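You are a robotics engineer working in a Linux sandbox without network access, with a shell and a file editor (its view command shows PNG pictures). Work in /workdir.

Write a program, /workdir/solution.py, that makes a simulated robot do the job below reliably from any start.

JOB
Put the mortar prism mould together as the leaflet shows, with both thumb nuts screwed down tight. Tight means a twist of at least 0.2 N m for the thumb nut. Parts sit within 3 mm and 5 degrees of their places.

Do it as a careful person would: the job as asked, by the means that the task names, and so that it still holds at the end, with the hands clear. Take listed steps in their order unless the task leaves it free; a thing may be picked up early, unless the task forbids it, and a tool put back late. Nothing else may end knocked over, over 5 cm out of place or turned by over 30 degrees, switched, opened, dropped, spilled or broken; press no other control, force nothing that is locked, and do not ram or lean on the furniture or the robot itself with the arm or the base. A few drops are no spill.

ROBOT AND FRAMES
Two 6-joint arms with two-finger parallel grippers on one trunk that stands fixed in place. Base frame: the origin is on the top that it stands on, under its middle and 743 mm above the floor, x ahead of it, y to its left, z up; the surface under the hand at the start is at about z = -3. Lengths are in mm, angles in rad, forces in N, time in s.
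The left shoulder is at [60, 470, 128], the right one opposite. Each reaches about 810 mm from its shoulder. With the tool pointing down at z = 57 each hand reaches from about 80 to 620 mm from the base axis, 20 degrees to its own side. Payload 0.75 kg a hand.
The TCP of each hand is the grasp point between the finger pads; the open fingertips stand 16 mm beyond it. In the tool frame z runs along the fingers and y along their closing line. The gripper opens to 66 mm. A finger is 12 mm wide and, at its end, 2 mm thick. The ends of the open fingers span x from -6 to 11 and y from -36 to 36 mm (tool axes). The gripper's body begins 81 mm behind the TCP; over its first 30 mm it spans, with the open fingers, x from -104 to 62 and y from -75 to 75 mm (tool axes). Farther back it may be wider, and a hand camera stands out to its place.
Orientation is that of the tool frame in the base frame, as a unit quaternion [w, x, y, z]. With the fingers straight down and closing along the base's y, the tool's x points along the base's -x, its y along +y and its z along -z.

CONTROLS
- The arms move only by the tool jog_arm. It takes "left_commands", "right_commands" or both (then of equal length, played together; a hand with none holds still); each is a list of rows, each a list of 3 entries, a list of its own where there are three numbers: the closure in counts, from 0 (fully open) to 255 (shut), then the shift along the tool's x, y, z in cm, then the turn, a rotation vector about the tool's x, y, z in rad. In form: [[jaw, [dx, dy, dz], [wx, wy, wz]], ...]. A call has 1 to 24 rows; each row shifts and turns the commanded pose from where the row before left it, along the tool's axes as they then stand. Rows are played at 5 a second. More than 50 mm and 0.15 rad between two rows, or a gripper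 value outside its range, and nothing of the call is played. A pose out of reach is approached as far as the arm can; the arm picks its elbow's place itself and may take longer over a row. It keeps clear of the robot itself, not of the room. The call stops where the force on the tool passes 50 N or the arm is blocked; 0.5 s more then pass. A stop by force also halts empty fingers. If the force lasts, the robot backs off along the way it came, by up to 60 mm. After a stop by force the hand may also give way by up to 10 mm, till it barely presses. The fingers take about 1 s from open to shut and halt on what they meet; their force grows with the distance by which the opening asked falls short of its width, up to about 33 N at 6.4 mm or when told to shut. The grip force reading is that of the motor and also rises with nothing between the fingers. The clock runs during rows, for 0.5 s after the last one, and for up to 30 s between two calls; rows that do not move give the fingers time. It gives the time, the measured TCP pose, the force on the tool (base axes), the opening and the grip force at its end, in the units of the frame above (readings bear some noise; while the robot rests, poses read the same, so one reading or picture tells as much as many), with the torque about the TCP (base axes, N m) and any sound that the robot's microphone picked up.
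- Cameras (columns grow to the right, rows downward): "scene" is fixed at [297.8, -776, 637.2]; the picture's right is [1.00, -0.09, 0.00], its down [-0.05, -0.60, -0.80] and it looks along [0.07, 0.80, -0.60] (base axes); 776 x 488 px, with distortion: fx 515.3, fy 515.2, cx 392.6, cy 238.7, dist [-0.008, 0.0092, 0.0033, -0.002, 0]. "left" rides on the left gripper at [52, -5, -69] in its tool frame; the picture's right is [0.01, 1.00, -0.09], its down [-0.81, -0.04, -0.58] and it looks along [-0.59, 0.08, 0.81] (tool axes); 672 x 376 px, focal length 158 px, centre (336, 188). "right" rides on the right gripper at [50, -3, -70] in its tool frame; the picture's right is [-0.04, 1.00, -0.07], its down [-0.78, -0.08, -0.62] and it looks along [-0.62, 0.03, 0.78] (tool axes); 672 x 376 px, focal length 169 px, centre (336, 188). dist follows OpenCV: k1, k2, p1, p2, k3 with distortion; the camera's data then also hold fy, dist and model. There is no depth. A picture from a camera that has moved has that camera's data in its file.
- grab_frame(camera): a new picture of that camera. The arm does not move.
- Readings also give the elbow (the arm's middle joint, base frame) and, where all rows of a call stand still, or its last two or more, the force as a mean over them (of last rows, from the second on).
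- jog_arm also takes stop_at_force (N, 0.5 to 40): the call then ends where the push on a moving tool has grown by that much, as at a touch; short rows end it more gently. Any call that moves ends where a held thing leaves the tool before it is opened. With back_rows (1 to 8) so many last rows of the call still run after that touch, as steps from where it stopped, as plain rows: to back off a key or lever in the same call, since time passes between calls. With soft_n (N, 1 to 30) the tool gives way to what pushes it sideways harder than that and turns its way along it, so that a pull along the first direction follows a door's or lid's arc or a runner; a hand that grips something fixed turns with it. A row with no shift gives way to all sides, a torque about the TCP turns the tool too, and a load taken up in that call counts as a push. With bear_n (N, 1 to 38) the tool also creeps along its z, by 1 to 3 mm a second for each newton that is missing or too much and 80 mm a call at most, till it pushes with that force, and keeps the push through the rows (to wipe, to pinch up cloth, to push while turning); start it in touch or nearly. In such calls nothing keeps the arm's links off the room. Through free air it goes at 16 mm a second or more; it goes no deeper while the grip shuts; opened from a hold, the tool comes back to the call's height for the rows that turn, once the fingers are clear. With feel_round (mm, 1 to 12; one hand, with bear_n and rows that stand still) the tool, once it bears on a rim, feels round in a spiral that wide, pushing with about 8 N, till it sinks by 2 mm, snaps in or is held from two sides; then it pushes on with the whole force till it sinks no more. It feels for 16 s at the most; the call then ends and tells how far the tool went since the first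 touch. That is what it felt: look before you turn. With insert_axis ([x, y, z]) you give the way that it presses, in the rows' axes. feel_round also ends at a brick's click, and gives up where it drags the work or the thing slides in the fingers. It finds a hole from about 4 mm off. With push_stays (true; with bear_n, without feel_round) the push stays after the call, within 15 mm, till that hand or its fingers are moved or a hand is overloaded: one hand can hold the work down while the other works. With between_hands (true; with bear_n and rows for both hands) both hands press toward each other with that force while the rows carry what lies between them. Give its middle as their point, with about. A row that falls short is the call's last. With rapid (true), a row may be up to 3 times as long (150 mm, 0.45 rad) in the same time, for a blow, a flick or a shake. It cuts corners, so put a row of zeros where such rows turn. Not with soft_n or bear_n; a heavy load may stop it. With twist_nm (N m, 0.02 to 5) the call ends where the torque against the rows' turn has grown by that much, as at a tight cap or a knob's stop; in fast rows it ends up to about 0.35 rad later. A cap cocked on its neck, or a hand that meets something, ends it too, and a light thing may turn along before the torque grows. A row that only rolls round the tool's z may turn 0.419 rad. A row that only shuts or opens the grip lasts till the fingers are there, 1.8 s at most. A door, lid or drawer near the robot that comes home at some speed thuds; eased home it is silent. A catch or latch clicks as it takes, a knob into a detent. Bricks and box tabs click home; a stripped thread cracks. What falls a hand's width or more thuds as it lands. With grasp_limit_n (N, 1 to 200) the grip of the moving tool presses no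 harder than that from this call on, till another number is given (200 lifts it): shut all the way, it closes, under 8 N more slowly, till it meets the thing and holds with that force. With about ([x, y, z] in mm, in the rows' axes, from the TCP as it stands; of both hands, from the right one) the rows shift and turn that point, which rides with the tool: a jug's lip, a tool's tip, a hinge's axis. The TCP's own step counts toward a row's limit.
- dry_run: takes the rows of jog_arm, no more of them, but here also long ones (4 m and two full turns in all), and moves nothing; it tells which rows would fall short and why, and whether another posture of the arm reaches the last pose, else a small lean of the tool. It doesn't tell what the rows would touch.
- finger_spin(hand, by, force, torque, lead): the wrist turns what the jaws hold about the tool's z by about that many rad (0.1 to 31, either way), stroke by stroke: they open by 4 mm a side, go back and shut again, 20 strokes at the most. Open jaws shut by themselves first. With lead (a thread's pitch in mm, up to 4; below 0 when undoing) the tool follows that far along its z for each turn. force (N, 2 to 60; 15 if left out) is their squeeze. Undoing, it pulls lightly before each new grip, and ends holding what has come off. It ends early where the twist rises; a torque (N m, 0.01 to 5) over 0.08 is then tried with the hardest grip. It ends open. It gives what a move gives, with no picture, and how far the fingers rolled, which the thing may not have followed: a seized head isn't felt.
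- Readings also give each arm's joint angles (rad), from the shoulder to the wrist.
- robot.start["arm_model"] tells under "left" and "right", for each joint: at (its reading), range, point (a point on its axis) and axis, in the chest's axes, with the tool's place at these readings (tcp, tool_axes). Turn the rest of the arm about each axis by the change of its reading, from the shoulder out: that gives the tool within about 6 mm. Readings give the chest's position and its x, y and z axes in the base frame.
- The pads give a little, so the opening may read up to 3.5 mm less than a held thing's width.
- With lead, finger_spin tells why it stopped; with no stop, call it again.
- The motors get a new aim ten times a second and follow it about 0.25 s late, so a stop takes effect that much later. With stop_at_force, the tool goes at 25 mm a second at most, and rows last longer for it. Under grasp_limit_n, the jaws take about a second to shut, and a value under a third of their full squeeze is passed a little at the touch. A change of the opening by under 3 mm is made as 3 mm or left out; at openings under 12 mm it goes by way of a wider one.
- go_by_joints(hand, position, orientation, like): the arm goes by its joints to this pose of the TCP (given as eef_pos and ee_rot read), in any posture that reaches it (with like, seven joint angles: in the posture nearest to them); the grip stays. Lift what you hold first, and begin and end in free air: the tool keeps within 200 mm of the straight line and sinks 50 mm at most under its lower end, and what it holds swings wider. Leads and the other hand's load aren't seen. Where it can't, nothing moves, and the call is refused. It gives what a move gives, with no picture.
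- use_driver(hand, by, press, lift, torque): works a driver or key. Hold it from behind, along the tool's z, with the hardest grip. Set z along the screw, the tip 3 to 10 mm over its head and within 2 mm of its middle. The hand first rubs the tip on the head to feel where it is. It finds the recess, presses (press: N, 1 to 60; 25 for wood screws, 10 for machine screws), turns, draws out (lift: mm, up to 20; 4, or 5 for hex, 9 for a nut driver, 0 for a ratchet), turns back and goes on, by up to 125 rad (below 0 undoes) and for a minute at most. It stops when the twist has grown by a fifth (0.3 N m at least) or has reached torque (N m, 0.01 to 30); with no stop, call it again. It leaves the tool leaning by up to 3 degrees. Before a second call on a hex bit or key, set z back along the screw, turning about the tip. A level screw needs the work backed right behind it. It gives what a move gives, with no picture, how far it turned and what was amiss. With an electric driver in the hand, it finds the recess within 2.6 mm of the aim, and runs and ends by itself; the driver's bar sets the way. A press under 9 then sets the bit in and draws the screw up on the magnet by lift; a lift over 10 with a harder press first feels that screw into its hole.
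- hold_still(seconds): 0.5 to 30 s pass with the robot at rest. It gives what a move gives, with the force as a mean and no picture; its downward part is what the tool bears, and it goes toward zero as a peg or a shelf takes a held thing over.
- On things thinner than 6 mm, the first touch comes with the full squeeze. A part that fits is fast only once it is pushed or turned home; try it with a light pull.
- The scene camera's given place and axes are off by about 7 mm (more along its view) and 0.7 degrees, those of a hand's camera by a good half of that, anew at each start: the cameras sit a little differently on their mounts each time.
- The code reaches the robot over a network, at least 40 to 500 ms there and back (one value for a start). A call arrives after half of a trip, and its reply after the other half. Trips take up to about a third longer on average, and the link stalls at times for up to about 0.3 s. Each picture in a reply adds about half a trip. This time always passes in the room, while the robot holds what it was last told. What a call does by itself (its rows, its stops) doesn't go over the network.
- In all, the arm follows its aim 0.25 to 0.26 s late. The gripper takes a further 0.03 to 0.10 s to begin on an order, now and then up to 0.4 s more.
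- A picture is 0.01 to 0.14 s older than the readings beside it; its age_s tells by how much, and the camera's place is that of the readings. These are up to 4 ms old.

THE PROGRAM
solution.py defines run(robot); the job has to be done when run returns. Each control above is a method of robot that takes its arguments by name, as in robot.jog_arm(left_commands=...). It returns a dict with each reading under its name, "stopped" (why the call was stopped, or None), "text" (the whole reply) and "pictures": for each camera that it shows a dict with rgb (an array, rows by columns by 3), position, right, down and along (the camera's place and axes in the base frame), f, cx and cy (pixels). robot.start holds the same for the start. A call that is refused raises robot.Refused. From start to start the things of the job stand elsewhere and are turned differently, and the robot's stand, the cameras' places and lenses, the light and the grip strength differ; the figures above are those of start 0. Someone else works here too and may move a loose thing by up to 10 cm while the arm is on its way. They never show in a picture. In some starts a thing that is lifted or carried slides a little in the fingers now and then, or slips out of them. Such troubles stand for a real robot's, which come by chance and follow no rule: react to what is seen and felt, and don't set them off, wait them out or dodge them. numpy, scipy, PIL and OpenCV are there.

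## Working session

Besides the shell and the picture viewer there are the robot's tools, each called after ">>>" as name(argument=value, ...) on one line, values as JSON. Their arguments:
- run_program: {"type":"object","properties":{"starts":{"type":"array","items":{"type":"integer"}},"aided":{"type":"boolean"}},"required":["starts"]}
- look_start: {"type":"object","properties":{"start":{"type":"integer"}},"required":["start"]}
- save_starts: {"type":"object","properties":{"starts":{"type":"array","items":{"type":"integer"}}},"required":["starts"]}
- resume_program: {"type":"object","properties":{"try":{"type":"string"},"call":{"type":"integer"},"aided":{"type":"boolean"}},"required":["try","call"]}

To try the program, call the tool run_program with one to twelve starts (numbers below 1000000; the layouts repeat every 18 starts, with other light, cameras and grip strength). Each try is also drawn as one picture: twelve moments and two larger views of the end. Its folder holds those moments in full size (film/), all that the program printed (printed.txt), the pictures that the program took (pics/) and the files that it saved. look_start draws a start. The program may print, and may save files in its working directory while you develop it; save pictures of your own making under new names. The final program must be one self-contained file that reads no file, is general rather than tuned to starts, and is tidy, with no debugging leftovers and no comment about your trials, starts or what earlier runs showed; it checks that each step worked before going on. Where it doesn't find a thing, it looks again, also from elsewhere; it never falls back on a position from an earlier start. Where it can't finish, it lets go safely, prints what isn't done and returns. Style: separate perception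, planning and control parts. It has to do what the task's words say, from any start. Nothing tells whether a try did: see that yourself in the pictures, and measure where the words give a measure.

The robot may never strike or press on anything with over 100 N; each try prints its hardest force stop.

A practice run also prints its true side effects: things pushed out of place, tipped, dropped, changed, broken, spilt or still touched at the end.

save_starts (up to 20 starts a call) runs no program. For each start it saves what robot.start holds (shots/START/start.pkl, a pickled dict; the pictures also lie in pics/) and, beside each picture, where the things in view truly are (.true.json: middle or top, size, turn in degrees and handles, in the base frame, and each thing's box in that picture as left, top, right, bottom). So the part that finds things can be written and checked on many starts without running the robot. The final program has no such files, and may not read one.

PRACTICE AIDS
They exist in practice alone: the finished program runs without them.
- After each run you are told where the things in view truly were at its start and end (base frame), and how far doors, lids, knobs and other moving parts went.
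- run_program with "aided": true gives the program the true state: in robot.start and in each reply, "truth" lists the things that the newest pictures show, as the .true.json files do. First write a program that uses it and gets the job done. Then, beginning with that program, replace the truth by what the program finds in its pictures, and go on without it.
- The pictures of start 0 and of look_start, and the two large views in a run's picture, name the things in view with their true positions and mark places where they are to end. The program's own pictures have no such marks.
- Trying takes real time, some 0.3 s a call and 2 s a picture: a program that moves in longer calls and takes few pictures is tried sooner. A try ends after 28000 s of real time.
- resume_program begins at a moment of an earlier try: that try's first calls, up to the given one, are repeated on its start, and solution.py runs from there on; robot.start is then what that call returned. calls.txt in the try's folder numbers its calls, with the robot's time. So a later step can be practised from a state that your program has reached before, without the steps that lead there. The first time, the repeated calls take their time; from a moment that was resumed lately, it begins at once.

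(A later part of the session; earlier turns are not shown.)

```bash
        self.travel(self.arm, self.arm.model.joints_for(self.over(tool)))

    def rise(self, carefully):
        top = self.over(self.arm.tool())
        self.arm.lift(carefully)
        self.arm.slide(top)

    # ---- looking

    def picture_of(self, target, height, yaw):
        """A picture of a place by the arm at work, in a list that is empty if it can't get there."""
        joints = self.planner.viewpoint(self.arm.model, np.array(target, float), height, yaw)
        if joints is None:
            return []
        if not self.arm.load:
            self.arm.choose_opening(FULL_OPENING)
        self.travel(self.arm, joints)
        return [self.arm.picture()]

    def views_of(self, target, height, yaws):
        """Look at a place with the arm that holds something, or else the nearer one."""
        if not self.arm.load and abs(target[1]) > 40:
            self.use("left" if target[1] > 0 else "right")
        return [self.arm.view_of(picture) for yaw in yaws for picture in self.picture_of(target, height, yaw)]

    def survey(self, variation):
        """Look over the whole bench with both hands; find the arms' errors and all things."""
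        scene, pictures = self.scene, defaultdict(list)
        for (side, sign), (x, y, height, yaw) in itertools.product((("left", 1), ("right", -1)), SURVEY):
            pictures[self.use(side)] += self.picture_of((x, sign * y, 0), height + 30 * abs(variation), sign * yaw + variation / 2)
        self.finger_sightings = self.finger_sightings or [fit_mount(arm.model, pictures[arm], arm.opening()) for arm in pictures]
        views = [arm.view_of(picture) for arm in pictures for picture in pictures[arm]]
        aligned = scene.find_base(views)
        if len(aligned) < 2:
            scene.parts = [part for part in scene.parts if part.held]
            raise Trouble("the base isn't to be seen")
        scene.calibrate(aligned, self.finger_sightings)
        scene.calibrate(views, self.finger_sightings)
        scene.learn_colours(views)
        scene.find_leaflet(views)
        for _ in range(2):
            scene.search(views, (PLATE, DIVIDER), False)
            scene.calibrate(views, self.finger_sightings)
        scene.add_rack()
        scene.search(views, (NUT,), True)
        scene.review(views)
        self.hunt(views, np.mean([part.middle() for part in scene.parts if not part.held] or [(300, 0, 0)], 0))

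    def hunt(self, views, about):
        """Look for missing parts from ever more places, till all are found."""
        scene = self.scene
        for radius in (200, 300, 450, 800):
            if not scene.missing() or scene.base not in scene.parts:
                return
            for yaws in ((-1.5, 0.1), (0.8, -0.8), (-0.1, 1.5)):
                views += self.views_of(scene.least_seen(views, about), 210, yaws)
            self.search(views, about, radius)
        if scene.missing():
            scene.parts = [part for part in scene.parts if part.held]
            raise Trouble("a part isn't to be found")

    def search(self, views, about, radius):
        scene = self.scene
        scene.review(views)
        if scene.base in scene.parts and scene.missing():
            for names, tumbled in (((PLATE, DIVIDER), False), ((PLATE, DIVIDER), True), ((NUT,), True)):
                scene.search(views, names, tumbled, partial(near_on_bench, about, radius))
            scene.review(views)
        for view in views[-4:]: note('around', view, scene)  # DEV

    def look_around(self, about, height=225):
        """Bring what is known up to date round a place."""
        about = np.r_[about[:2], 10]
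        views = self.views_of(about, height, (-2.3, -0.8, 0.4, 1.9))
        self.search(views, about, 220)
        self.hunt(views, about)

    def see_load(self):
        """Look how the load lies in the hand now."""
        view, part = self.arm.look(), self.arm.load
        part.place(self.arm.model, part.pose(), IN_HAND)
        mark = self.scene.refit([view], part)
        note('load', view, self.scene, '%.2f' % mark, fmt(part.error.value), self.arm.opening())  # DEV
        return view

    def take_bearings(self, views):
        """Find how the hand stands to the mould."""
        base = self.scene.base
        base.place(base.parent, base.local(), PLAY[BASE])
        mark = self.scene.refit(views, base)
        note('bearings', views[-1], self.scene, '%.2f' % mark, fmt(base.error.value), fmt(self.arm.model.drift.value))  # DEV
        if mark < 0.3:
            raise Trouble("the base isn't where it was")

    # ---- handling

    def reach(self, move):
        """Bring the open fingers round a part, looking at it on the way."""
        arm, part, views = self.use(move.side), move.part, []
        arm.choose_opening(approach_opening(part))
        self.hover(part.pose() @ move.grasp)
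        for height, across, within in ((34, 3.0, 4.0), (0, 0.9, 1.5)):
            views.append(arm.look())
            if part.fitted:
                self.take_bearings(views)
            mark = self.scene.refit(views, part)
            note('pick', views[-1], self.scene, '%.2f' % mark, fmt(part.error.value), fmt(arm.model.drift.value))  # DEV
            if mark < SEEN:
                raise Trouble(f"the {part.name} isn't where it was")
            if arm.settle(shift(z=height) @ part.pose() @ move.grasp, across=across, within=within) > 7:
                raise Trouble(f"the fingers don't get down to the {part.name}")

    def grip(self, part):
        self.arm.set_opening(0)
        if abs(self.arm.opening() - GRIP_WIDTH[part.name] * part.size) > 3.5:
            raise Trouble(f"the fingers missed the {part.name}")

    def pick(self, move):
        self.reach(move)
        self.grip(move.part)
        say('   closed', self.arm.opening(), GRIP_WIDTH[move.part.name] * move.part.size, fmt(difference(move.part.pose() @ move.grasp, self.arm.tool())))  # DEV
        move.part.place(self.arm.model, inverse(move.grasp), IN_HAND)
        self.arm.load, self.move, self.misses = move.part, move, 0
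        self.rise(16 if move.part.name == DIVIDER else 8)
        self.see_load()

    def put(self, place):
        """Lower the load into a place, and keep hold of it."""
        arm, part = self.arm, self.arm.load
        self.hover(place_pose(place) @ inverse(part.pose()))
        home = 10.0 if not place.entry or part.name == NUT else 3.2
        for heights in ((22, 8), (8,)):
            views = []
            for height in heights:
                arm.settle(shift(z=place.entry + height) @ place_pose(place), part.pose(), across=2.0, within=0.3 * height)
                views.append(self.see_load())
                if place.parent is self.scene.base:
                    self.take_bearings(views)
            left = arm.insert(place_pose(place), part.pose(), place.entry, home)
            say('   inserted', left)  # DEV
            if left < home:
                return
            arm.lift(place.entry + 6 - left, part.pose())
        self.misses += 1
        raise Trouble(f"the {part.name} doesn't go into its place")

    def release(self, place):
        """Count the load as standing in a place from now on."""
        part, self.arm.load = self.arm.load, None
        height = (self.arm.tool() @ part.pose() - place_pose(place))[2, 3] * (part.name == NUT and place.entry > 0)
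        part.place(place.parent, shift(z=height) @ place.local, FLAT)
        self.scene.register(part)

    def let_go(self, part):
        """Open the fingers, rise, and see that the part stays where it is."""
        scene, seat = self.scene, part.seat
        self.arm.set_opening(approach_opening(part))
        self.rise(6)
        view = self.arm.look()
        if part.fitted:
            part.place(part.parent, part.local(), SEATED)
            self.take_bearings([view])
        mark = agreement([view], part, scene.parts) if part.fitted else scene.refit([view], part)
        say('   left %.2f' % mark, fmt(part.error.value), truth_of(self, part))  # DEV
        scene.register(part)
        if mark < SEEN or part.seat != seat:
            raise Trouble(f"the {part.name} didn't stay where it was put")

    def screw(self, nut):
        """Turn the nut that the fingers hold on its stud, stroke by stroke, till a fresh grip can't turn it on."""
        arm, seat = self.arm, seats(self.scene.base, NUT)[nut.seat]
        start, end = self.planner.stroke(arm.model, arm.joints(), nut)
        attitude = pose(arm.model.tool(np.r_[arm.joints()[:5], start])[:3, :3])
        say('   stroke', start, end, 'tilt %.1f' % (180 - lean(attitude) / DEG))  # DEV
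        frictions, turned, unseen, stalls = [arm.roll(start)], 0.0, 0.0, 0
        while turned < 12 * 2 * math.pi:
            if turned < 10:
                arm.bear_down()
            for angle in np.linspace(start, end, 1 + math.ceil((end - start) / 2))[1:]:
                torque = arm.roll(angle) - np.median(frictions)
                say('     turn %.1f torque %.2f' % (turned + angle - start, torque), arm.reading[arm.side + '_eef_pos'], arm.reading[arm.side + '_ft_force'], arm.opening())  # DEV
                if torque > TIGHT:
                    break
            stalls = (stalls + 1 + (torque > TIGHT)) * (torque > TIGHT / 2)
            turned, unseen = turned + end - start, unseen + end - start
            if stalls >= 4:
                nut.tight = True
                return
            arm.set_opening(approach_opening(nut) - 5)
            frictions.append(arm.roll(start))
            if unseen > 4:
                self.take_bearings([arm.look()])
                unseen = 0.0
                say('     height %.1f' % height_over(nut, seat), truth_of(self, nut))  # DEV
            height = np.clip(height_over(nut, seat), 0, 8)
            head = carry(place_pose(seat), (0, 0, height + nut.size * (NUT_TOP + HEAD_BOTTOM) / 2))
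            arm.settle(shift(*head) @ attitude, shift(z=11 - height), across=0.7)
            self.grip(nut)
        raise Trouble("the thumb nut doesn't get tight")

    # ---- the order of the work

    def fetch(self, name):
        """Pick up that loose part of this name which has the easiest way to a seat."""
        planner, goals = self.planner, self.scene.free_seats(name)
        _, moves = min((planner.route(part, planner.holds(part, Place(part.parent, part.local(), 0)), goals)
                        for part in self.scene.loose(name)), key=lambda route: route[0])
        if not moves:
            raise Trouble(f"no hand can bring a {name} to its place")
        say('ROUTE', name, self.robot.n, moves[0].part.middle(), [(m.side, m.kind, place_pose(m.place)[:3, 3].round()) for m in moves])  # DEV
        self.pick(moves[0])

    def deliver(self, direct=True):
        """Take the load to its seat, or to a stop on the way there."""
        side, kind, part, grasp, _ = self.move
        slip = part.pose() @ grasp
        direct = direct and self.misses < 2 and norm(slip[:3, 3]) < 18 and norm(rotation_vector(slip)) < 15 * DEG
        _, moves = self.planner.route(part, {(side, kind): (0.0, grasp)}, self.scene.free_seats(part.name), direct)
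        if not moves:
            raise Trouble(f"there is no place for the {part.name}")
        say('DELIVER', part.name, self.robot.n, [(m.side, m.kind, place_pose(m.place)[:3, 3].round()) for m in moves])  # DEV
        self.put(moves[0].place)
        self.release(moves[0].place)
        if part.name == NUT and part.fitted:
            self.screw(part)
        self.let_go(part)

    def tighten(self, nut):
        holds = self.planner.holds(nut, Place(nut.parent, nut.local(), STUD_TOP))
        if not holds:
            raise Trouble("no hand can reach the thumb nut")
        key = min(holds, key=lambda key: holds[key][0])
        self.reach(Move(*key, nut, holds[key][1], None))
        self.grip(nut)
        self.screw(nut)
        self.let_go(nut)

    def slack_nuts(self):
        return [nut for nut in self.scene.named(NUT) if nut.fitted and not nut.tight]

    def undone(self):
        """The parts that aren't yet as the leaflet shows, in its order."""
        return [name for name, count in KIT.items()
                for _ in range(count - sum(part.fitted and (part.tight or name != NUT) for part in self.scene.named(name)))]

    def step(self):
        if self.arm.load:
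            self.deliver()
        elif self.undone()[0] == NUT and self.slack_nuts():
            self.tighten(self.slack_nuts()[0])
        else:
            self.fetch(self.undone()[0])

    def back_off(self):
        """After trouble, get the hand clear. Gives the place where it was."""
        arm, place = self.arm, self.arm.tool()[:3, 3]
        load, arm.load = arm.load, None
        arm.play([arm.joints()] * 5)
        if load and abs(arm.opening() - GRIP_WIDTH[load.name] * load.size) < 4:
            arm.load = load
        elif load:
            self.scene.parts.remove(load)
        if not arm.load:
            arm.set_opening(max(arm.opening() + 10 * (arm.jaw == 255), 25))
        if place[2] < 110:
            self.rise(6)
        return place

    def work(self):
        """Go on step by step, and look again after each trouble. Tells whether the job is done."""
        troubles, shaken = 0, False
        for _ in range(200):
            try:
                if shaken and self.scene.base in self.scene.parts:
                    self.look_around(self.back_off())
                shaken = False
                save(self, 'step')  # DEV
                if self.scene.base not in self.scene.parts:
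                    self.survey(math.sin(2.0 * troubles))
                    report(self)  # DEV
                elif self.undone():
                    self.step()
                else:
                    self.look_around(self.scene.base.middle(), 250)
                    if not self.undone():
                        return True
            except Trouble as trouble:
                print(f"Trouble: {trouble}.")
                say('TROUBLE', self.robot.n, trouble); report(self)  # DEV
                troubles, shaken = troubles + 1, True
                if troubles > MOST_TROUBLES:
                    break
        return False

    def stand_back(self):
        """Set down what is still held, and take both hands away."""
        steps = [self.back_off] + [partial(self.deliver, False)] * bool(self.arm.load)
        for step in steps + [partial(self.park, arm) for arm in self.arms.values()]:
            try:
                step()
            except Trouble as trouble:
                print(f"Trouble: {trouble}.")


def run(robot):
    job = Job(robot)
    done = job.work()
    job.stand_back()
    print("The mould is put together." if done else "Not done: " + ", ".join(job.undone() or ["the last check"]) + ".")
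E
python3 - <<'E'
from edit import sub
sub('src/60_control.py','''    def look(self):
''','''    def view_of(self, picture):
        """The view of a picture from a place of its own."""
        self.model.forget_drift(0.5)
        return View(self.model, picture, self.opening())

    def look(self):
''')
sub('src/40_scene.py','def mid_bench(points):','''def near_on_bench(about, radius, points):
    return on_bench(points) & (np.linalg.norm(points[..., :2] - about[:2], axis=-1) < radius)


def mid_bench(points):''')
sub('src/40_scene.py','''        self.fixtures += [leaflet] * int(mark > SEEN)
        return mark > SEEN
''','''        self.fixtures += [leaflet] * int(mark > SEEN)
''')
sub('src/40_scene.py',"way. Tells whether it was found.","way.")
E
cat > devrun.py <<'E'
def _truth(job):
    if 'truth' not in job.robot.start: return []
    return job.robot.grab_frame(camera='scene').get('truth', [])
def truth_of(job, part):
    T = [t for t in job.robot.last.get('truth', []) if t['name'].endswith(part.name)]
    if not T: return ''
    t = min(T, key=lambda t: norm(part.middle() - t['centre'])); return (t['centre'], t['yaw'], t['tilt'])
def report(job):
    for t in _truth(job):
        ps = [p for p in job.scene.parts if t['name'].endswith(p.name) and not p.held]
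        d = min([norm(carry(p.matrix(), {BASE: (0, 0, 2), PLATE: (-8.6, 0, 20)}.get(p.name, p.shape.middle)) - t['centre']) for p in ps] + [999])
        if d > 11 and t['name'] != 'leaflet': say('   truth differs %.0f' % d, t['name'], t['centre'], t['yaw'], t['tilt'])
class _P(pickle.Pickler):
    def persistent_id(s, o):
        if isinstance(o, type) and globals().get(o.__name__) is o and o.__module__ == Job.__module__: return o.__name__
        if isinstance(o, Spy): return 'robot'
        if isinstance(o, Shape):
            for k, v in SHAPES.items():
                if v is o: return 'shape:' + k
def save(job, tag):
    fs = job.finger_sightings; job.finger_sightings = []
    with open('job_%04d.pkl' % job.robot.n, 'wb') as f: _P(f).dump(job)
    job.finger_sightings = fs; say('SAVED', job.robot.n, 't=%.0f' % job.robot.last['t'], 'real %.0f' % (time.time() - _t0))
def restore(path, robot):
    class U(pickle.Unpickler):
        def persistent_load(s, k): return robot if k == 'robot' else SHAPES[k[6:]] if k.startswith('shape:') else globals()[k]
    return U(open(path, 'rb')).load()
_t0 = time.time(); RESUME = None; MOST_TROUBLES = 6
def run(robot):
    robot = Spy(robot)
    try:
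        job = restore(RESUME, robot) if RESUME else Job(robot)
        if RESUME: robot.n = int(RESUME[-8:-4])
        done = job.work(); job.stand_back()
        say('END', done, job.undone(), robot.n, robot.last['t'], 'real %.0f' % (time.time() - _t0)); print('END', done, job.undone())
    except Exception:
        import traceback; say(traceback.format_exc()); raise
    finally: robot.dump()
E
./build.sh devhooks.py devrun.py; wc -l ../solution.py
```

```text
2041 ../solution.py
```

>>> run_program(starts=[7,2], aided=true)

```text
start 7: the program crashed; ended at 94 s after 44 calls; force stops 0; side effects: none; picture: runs/014_start7/film.png
truly, at the start (base frame, mm): mould base middle [344.0, -39.0, 14.0], turned -38.0 degrees; end plate middle [366.0, -302.0, 17.0], turned -105.0 degrees; end plate middle [205.0, -437.0, 17.0], turned 178.0 degrees; mould divider middle [229.0, 271.0, 26.0], turned 5.0 degrees; mould divider middle [228.0, 228.0, 26.0], turned 5.0 degrees; mould divider middle [232.0, 184.0, 26.0], turned 5.0 degrees; mould divider middle [236.0, 140.0, 26.0], turned 5.0 degrees; thumb nut middle [384.0, 297.0, 16.0], turned -21.0 degrees; thumb nut middle [251.0, 340.0, 11.0], turned 34.0 degrees; leaflet middle [643.0, -139.0, 127.0], turned -87.0 degrees
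truly, at the end (base frame, mm): mould base middle [344.0, -39.0, 14.0], turned -38.0 degrees; end plate middle [366.0, -302.0, 17.0], turned -105.0 degrees; end plate middle [205.0, -437.0, 17.0], turned 178.0 degrees; mould divider middle [229.0, 271.0, 26.0], turned 5.0 degrees; mould divider middle [228.0, 228.0, 26.0], turned 5.0 degrees; mould divider middle [232.0, 184.0, 26.0], turned 5.0 degrees; mould divider middle [236.0, 140.0, 26.0], turned 5.0 degrees; thumb nut middle [384.0, 297.0, 16.0], turned -21.0 degrees; thumb nut middle [251.0, 340.0, 11.0], turned 34.0 degrees; leaflet middle [643.0, -139.0, 127.0], turned -87.0 degrees
Traceback (most recent call last):
  File "solution.py", line 2037, in run
    done = job.work(); job.stand_back()
  File "solution.py", line 1940, in work
    self.survey(math.sin(2.0 * troubles))
    ~~~~~~~~~~~^^^^^^^^^^^^^^^^^^^^^^^^^^
  File "solution.py", line 1703, in survey
    scene.search(views, (PLATE, DIVIDER), False)
    ~~~~~~~~~~~~^^^^^^^^^^^^^^^^^^^^^^^^^^^^^^^^
  File "solution.py", line 1139, in search
    found = [part for name in names for part in self.candidates(name, views, region, tumbled)]
                                                ~~~~~~~~~~~~~~~^^^^^^^^^^^^^^^^^^^^^^^^^^^^^^
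  File "solution.py", line 1117, in candidates
    for where in itertools.chain(map(place_pose, self.free_seats(name)), self.guesses(name, views, region, tumbled)):
                                                                         ~~~~~~~~~~~~^^^^^^^^^^^^^^^^^^^^^^^^^^^^^^
  File "solution.py", line 1107, in guesses
    poses = poses_on_lines(shape, self.size, straight_lines(views, heights, (55, 200), region, self.parts)[:250], [0])
                                             ~~~~~~~~~~~~~~^^^^^^^^^^^^^^^^^^^^^^^^^^^^^^^^^^^^^^^^^^^^^^^
TypeError: straight_lines() takes 4 positional arguments but 5 were given

start 2: the program crashed; ended at 94 s after 44 calls; force stops 0; side effects: none; picture: runs/014_start2/film.png
truly, at the start (base frame, mm): mould base middle [275.0, 34.0, 10.0], turned 8.0 degrees; end plate middle [334.0, -202.0, 14.0], turned -111.0 degrees; end plate middle [263.0, -392.0, 14.0], turned -159.0 degrees; mould divider middle [279.0, 339.0, 23.0], turned 2.0 degrees; mould divider middle [281.0, 293.0, 23.0], turned 2.0 degrees; mould divider middle [283.0, 248.0, 23.0], turned 2.0 degrees; mould divider middle [284.0, 203.0, 23.0], turned 2.0 degrees; thumb nut middle [478.0, 46.0, 7.0], turned 170.0 degrees; thumb nut middle [488.0, 188.0, 7.0], turned -116.0 degrees; leaflet middle [649.0, 74.0, 129.0], turned -88.0 degrees
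truly, at the end (base frame, mm): mould base middle [275.0, 34.0, 10.0], turned 8.0 degrees; end plate middle [334.0, -202.0, 14.0], turned -111.0 degrees; end plate middle [263.0, -392.0, 14.0], turned -159.0 degrees; mould divider middle [279.0, 339.0, 23.0], turned 2.0 degrees; mould divider middle [281.0, 293.0, 23.0], turned 2.0 degrees; mould divider middle [283.0, 248.0, 23.0], turned 2.0 degrees; mould divider middle [284.0, 203.0, 23.0], turned 2.0 degrees; thumb nut middle [478.0, 46.0, 7.0], turned 170.0 degrees; thumb nut middle [488.0, 188.0, 7.0], turned -116.0 degrees; leaflet middle [649.0, 74.0, 129.0], turned -88.0 degrees
Traceback (most recent call last):
  File "solution.py", line 2037, in run
    done = job.work(); job.stand_back()
  File "solution.py", line 1940, in work
    self.survey(math.sin(2.0 * troubles))
    ~~~~~~~~~~~^^^^^^^^^^^^^^^^^^^^^^^^^^
  File "solution.py", line 1703, in survey
    scene.search(views, (PLATE, DIVIDER), False)
    ~~~~~~~~~~~~^^^^^^^^^^^^^^^^^^^^^^^^^^^^^^^^
  File "solution.py", line 1139, in search
    found = [part for name in names for part in self.candidates(name, views, region, tumbled)]
                                                ~~~~~~~~~~~~~~~^^^^^^^^^^^^^^^^^^^^^^^^^^^^^^
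  File "solution.py", line 1117, in candidates
    for where in itertools.chain(map(place_pose, self.free_seats(name)), self.guesses(name, views, region, tumbled)):
                                                                         ~~~~~~~~~~~~^^^^^^^^^^^^^^^^^^^^^^^^^^^^^^
  File "solution.py", line 1107, in guesses
    poses = poses_on_lines(shape, self.size, straight_lines(views, heights, (55, 200), region, self.parts)[:250], [0])
                                             ~~~~~~~~~~~~~~^^^^^^^^^^^^^^^^^^^^^^^^^^^^^^^^^^^^^^^^^^^^^^^
TypeError: straight_lines() takes 4 positional arguments but 5 were given
```

```bash
cd /workdir/dev && ls -la . src && cat build.sh && wc -l src/*
```

```text
.:
total 260
drwxr-xr-x 3 agent agent  4096 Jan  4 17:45 .
drwxr-xr-x 9 agent agent  4096 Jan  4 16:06 ..
-rw-r--r-- 1 agent agent  6354 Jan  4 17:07 aided.py
-rw-r--r-- 1 agent agent   879 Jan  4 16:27 an2.py
-rw-r--r-- 1 agent agent   410 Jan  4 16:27 an3.py
-rw-r--r-- 1 agent agent   692 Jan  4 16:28 an4.py
-rw-r--r-- 1 agent agent  1024 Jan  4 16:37 an5.py
-rw-r--r-- 1 agent agent   409 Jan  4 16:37 an6.py
-rwxr-xr-x 1 agent agent   137 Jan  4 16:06 build.sh
-rw-r--r-- 1 agent agent  1211 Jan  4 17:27 cache0.py
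-rw-r--r-- 1 agent agent   399 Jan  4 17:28 col0.py
-rw-r--r-- 1 agent agent   288 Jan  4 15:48 data.py
-rw-r--r-- 1 agent agent  1892 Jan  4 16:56 devhooks.py
-rw-r--r-- 1 agent agent  2107 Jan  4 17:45 devrun.py
-rw-r--r-- 1 agent agent  1982 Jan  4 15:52 dims.py
-rw-r--r-- 1 agent agent   132 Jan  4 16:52 edit.py
-rw-r--r-- 1 agent agent  2271 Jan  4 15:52 err.py
-rw-r--r-- 1 agent agent  1416 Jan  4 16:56 exp1.py
-rw-r--r-- 1 agent agent   765 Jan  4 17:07 exp2.py
-rw-r--r-- 1 agent agent   266 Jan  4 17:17 exp3.py
-rw-r--r-- 1 agent agent  3843 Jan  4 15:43 explib.py
-rw-r--r-- 1 agent agent  1170 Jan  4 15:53 fing.py
-rw-r--r-- 1 agent agent  2339 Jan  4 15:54 fing2.py
-rw-r--r-- 1 agent agent  2105 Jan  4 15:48 fit0.py
-rw-r--r-- 1 agent agent 24068 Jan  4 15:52 fit_005_start18.pkl
-rw-r--r-- 1 agent agent 26585 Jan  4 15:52 fit_005_start7.pkl
-rw-r--r-- 1 agent agent 24050 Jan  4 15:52 fit_005_start9.pkl
-rw-r--r-- 1 agent agent  1257 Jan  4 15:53 gam.py
-rw-r--r-- 1 agent agent   887 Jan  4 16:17 jl.py
-rw-r--r-- 1 agent agent   769 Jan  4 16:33 jl2.py
-rw-r--r-- 1 agent agent   782 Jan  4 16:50 layouts.py
-rw-r--r-- 1 agent agent   837 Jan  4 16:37 lib.py
-rw-r--r-- 1 agent agent   240 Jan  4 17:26 mont2.py
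-rw-r--r-- 1 agent agent   735 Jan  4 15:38 montage.py
-rw-r--r-- 1 agent agent   358 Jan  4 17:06 mv.py
-rw-r--r-- 1 agent agent  2427 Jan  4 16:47 nut0.py
-rw-r--r-- 1 agent agent   680 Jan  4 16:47 nut1.py
-rw-r--r-- 1 agent agent   977 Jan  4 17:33 nut2.py
-rw-r--r-- 1 agent agent   742 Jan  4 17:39 nut3.py
-rw-r--r-- 1 agent agent  2439 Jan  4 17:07 plan0.py
-rw-r--r-- 1 agent agent   879 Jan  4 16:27 plot.py
-rw-r--r-- 1 agent agent   991 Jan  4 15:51 rect.py
drwxr-xr-x 2 agent agent  4096 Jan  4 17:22 src
-rw-r--r-- 1 agent agent  1526 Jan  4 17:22 surv0.py
-rw-r--r-- 1 agent agent  1338 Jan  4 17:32 surv1.py
-rw-r--r-- 1 agent agent   707 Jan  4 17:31 top0.py
-rw-r--r-- 1 agent agent  7794 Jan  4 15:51 vis0.py

src:
total 124
drwxr-xr-x 2 agent agent  4096 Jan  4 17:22 .
drwxr-xr-x 3 agent agent  4096 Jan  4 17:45 ..
-rw-r--r-- 1 agent agent  2595 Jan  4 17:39 00_head.py
-rw-r--r-- 1 agent agent 11290 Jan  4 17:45 10_shapes.py
-rw-r--r-- 1 agent agent  9263 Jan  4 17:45 20_model.py
-rw-r--r-- 1 agent agent 15841 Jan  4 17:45 30_view.py
-rw-r--r-- 1 agent agent  5735 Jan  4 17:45 35_search.py
-rw-r--r-- 1 agent agent 17296 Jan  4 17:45 40_scene.py
-rw-r--r-- 1 agent agent 12216 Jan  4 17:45 50_plan.py
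-rw-r--r-- 1 agent agent 10374 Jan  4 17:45 60_control.py
-rw-r--r-- 1 agent agent 16496 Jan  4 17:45 70_job.py
#!/bin/bash
# usage: build.sh [extra files...]
cd /workdir/dev; cat src/*.py "$@" > ../solution.py; python3 -m py_compile ../solution.py
    98 src/00_head.py
   213 src/10_shapes.py
   214 src/20_model.py
   298 src/30_view.py
   100 src/35_search.py
   268 src/40_scene.py
   211 src/50_plan.py
   215 src/60_control.py
   353 src/70_job.py
  1970 total
```

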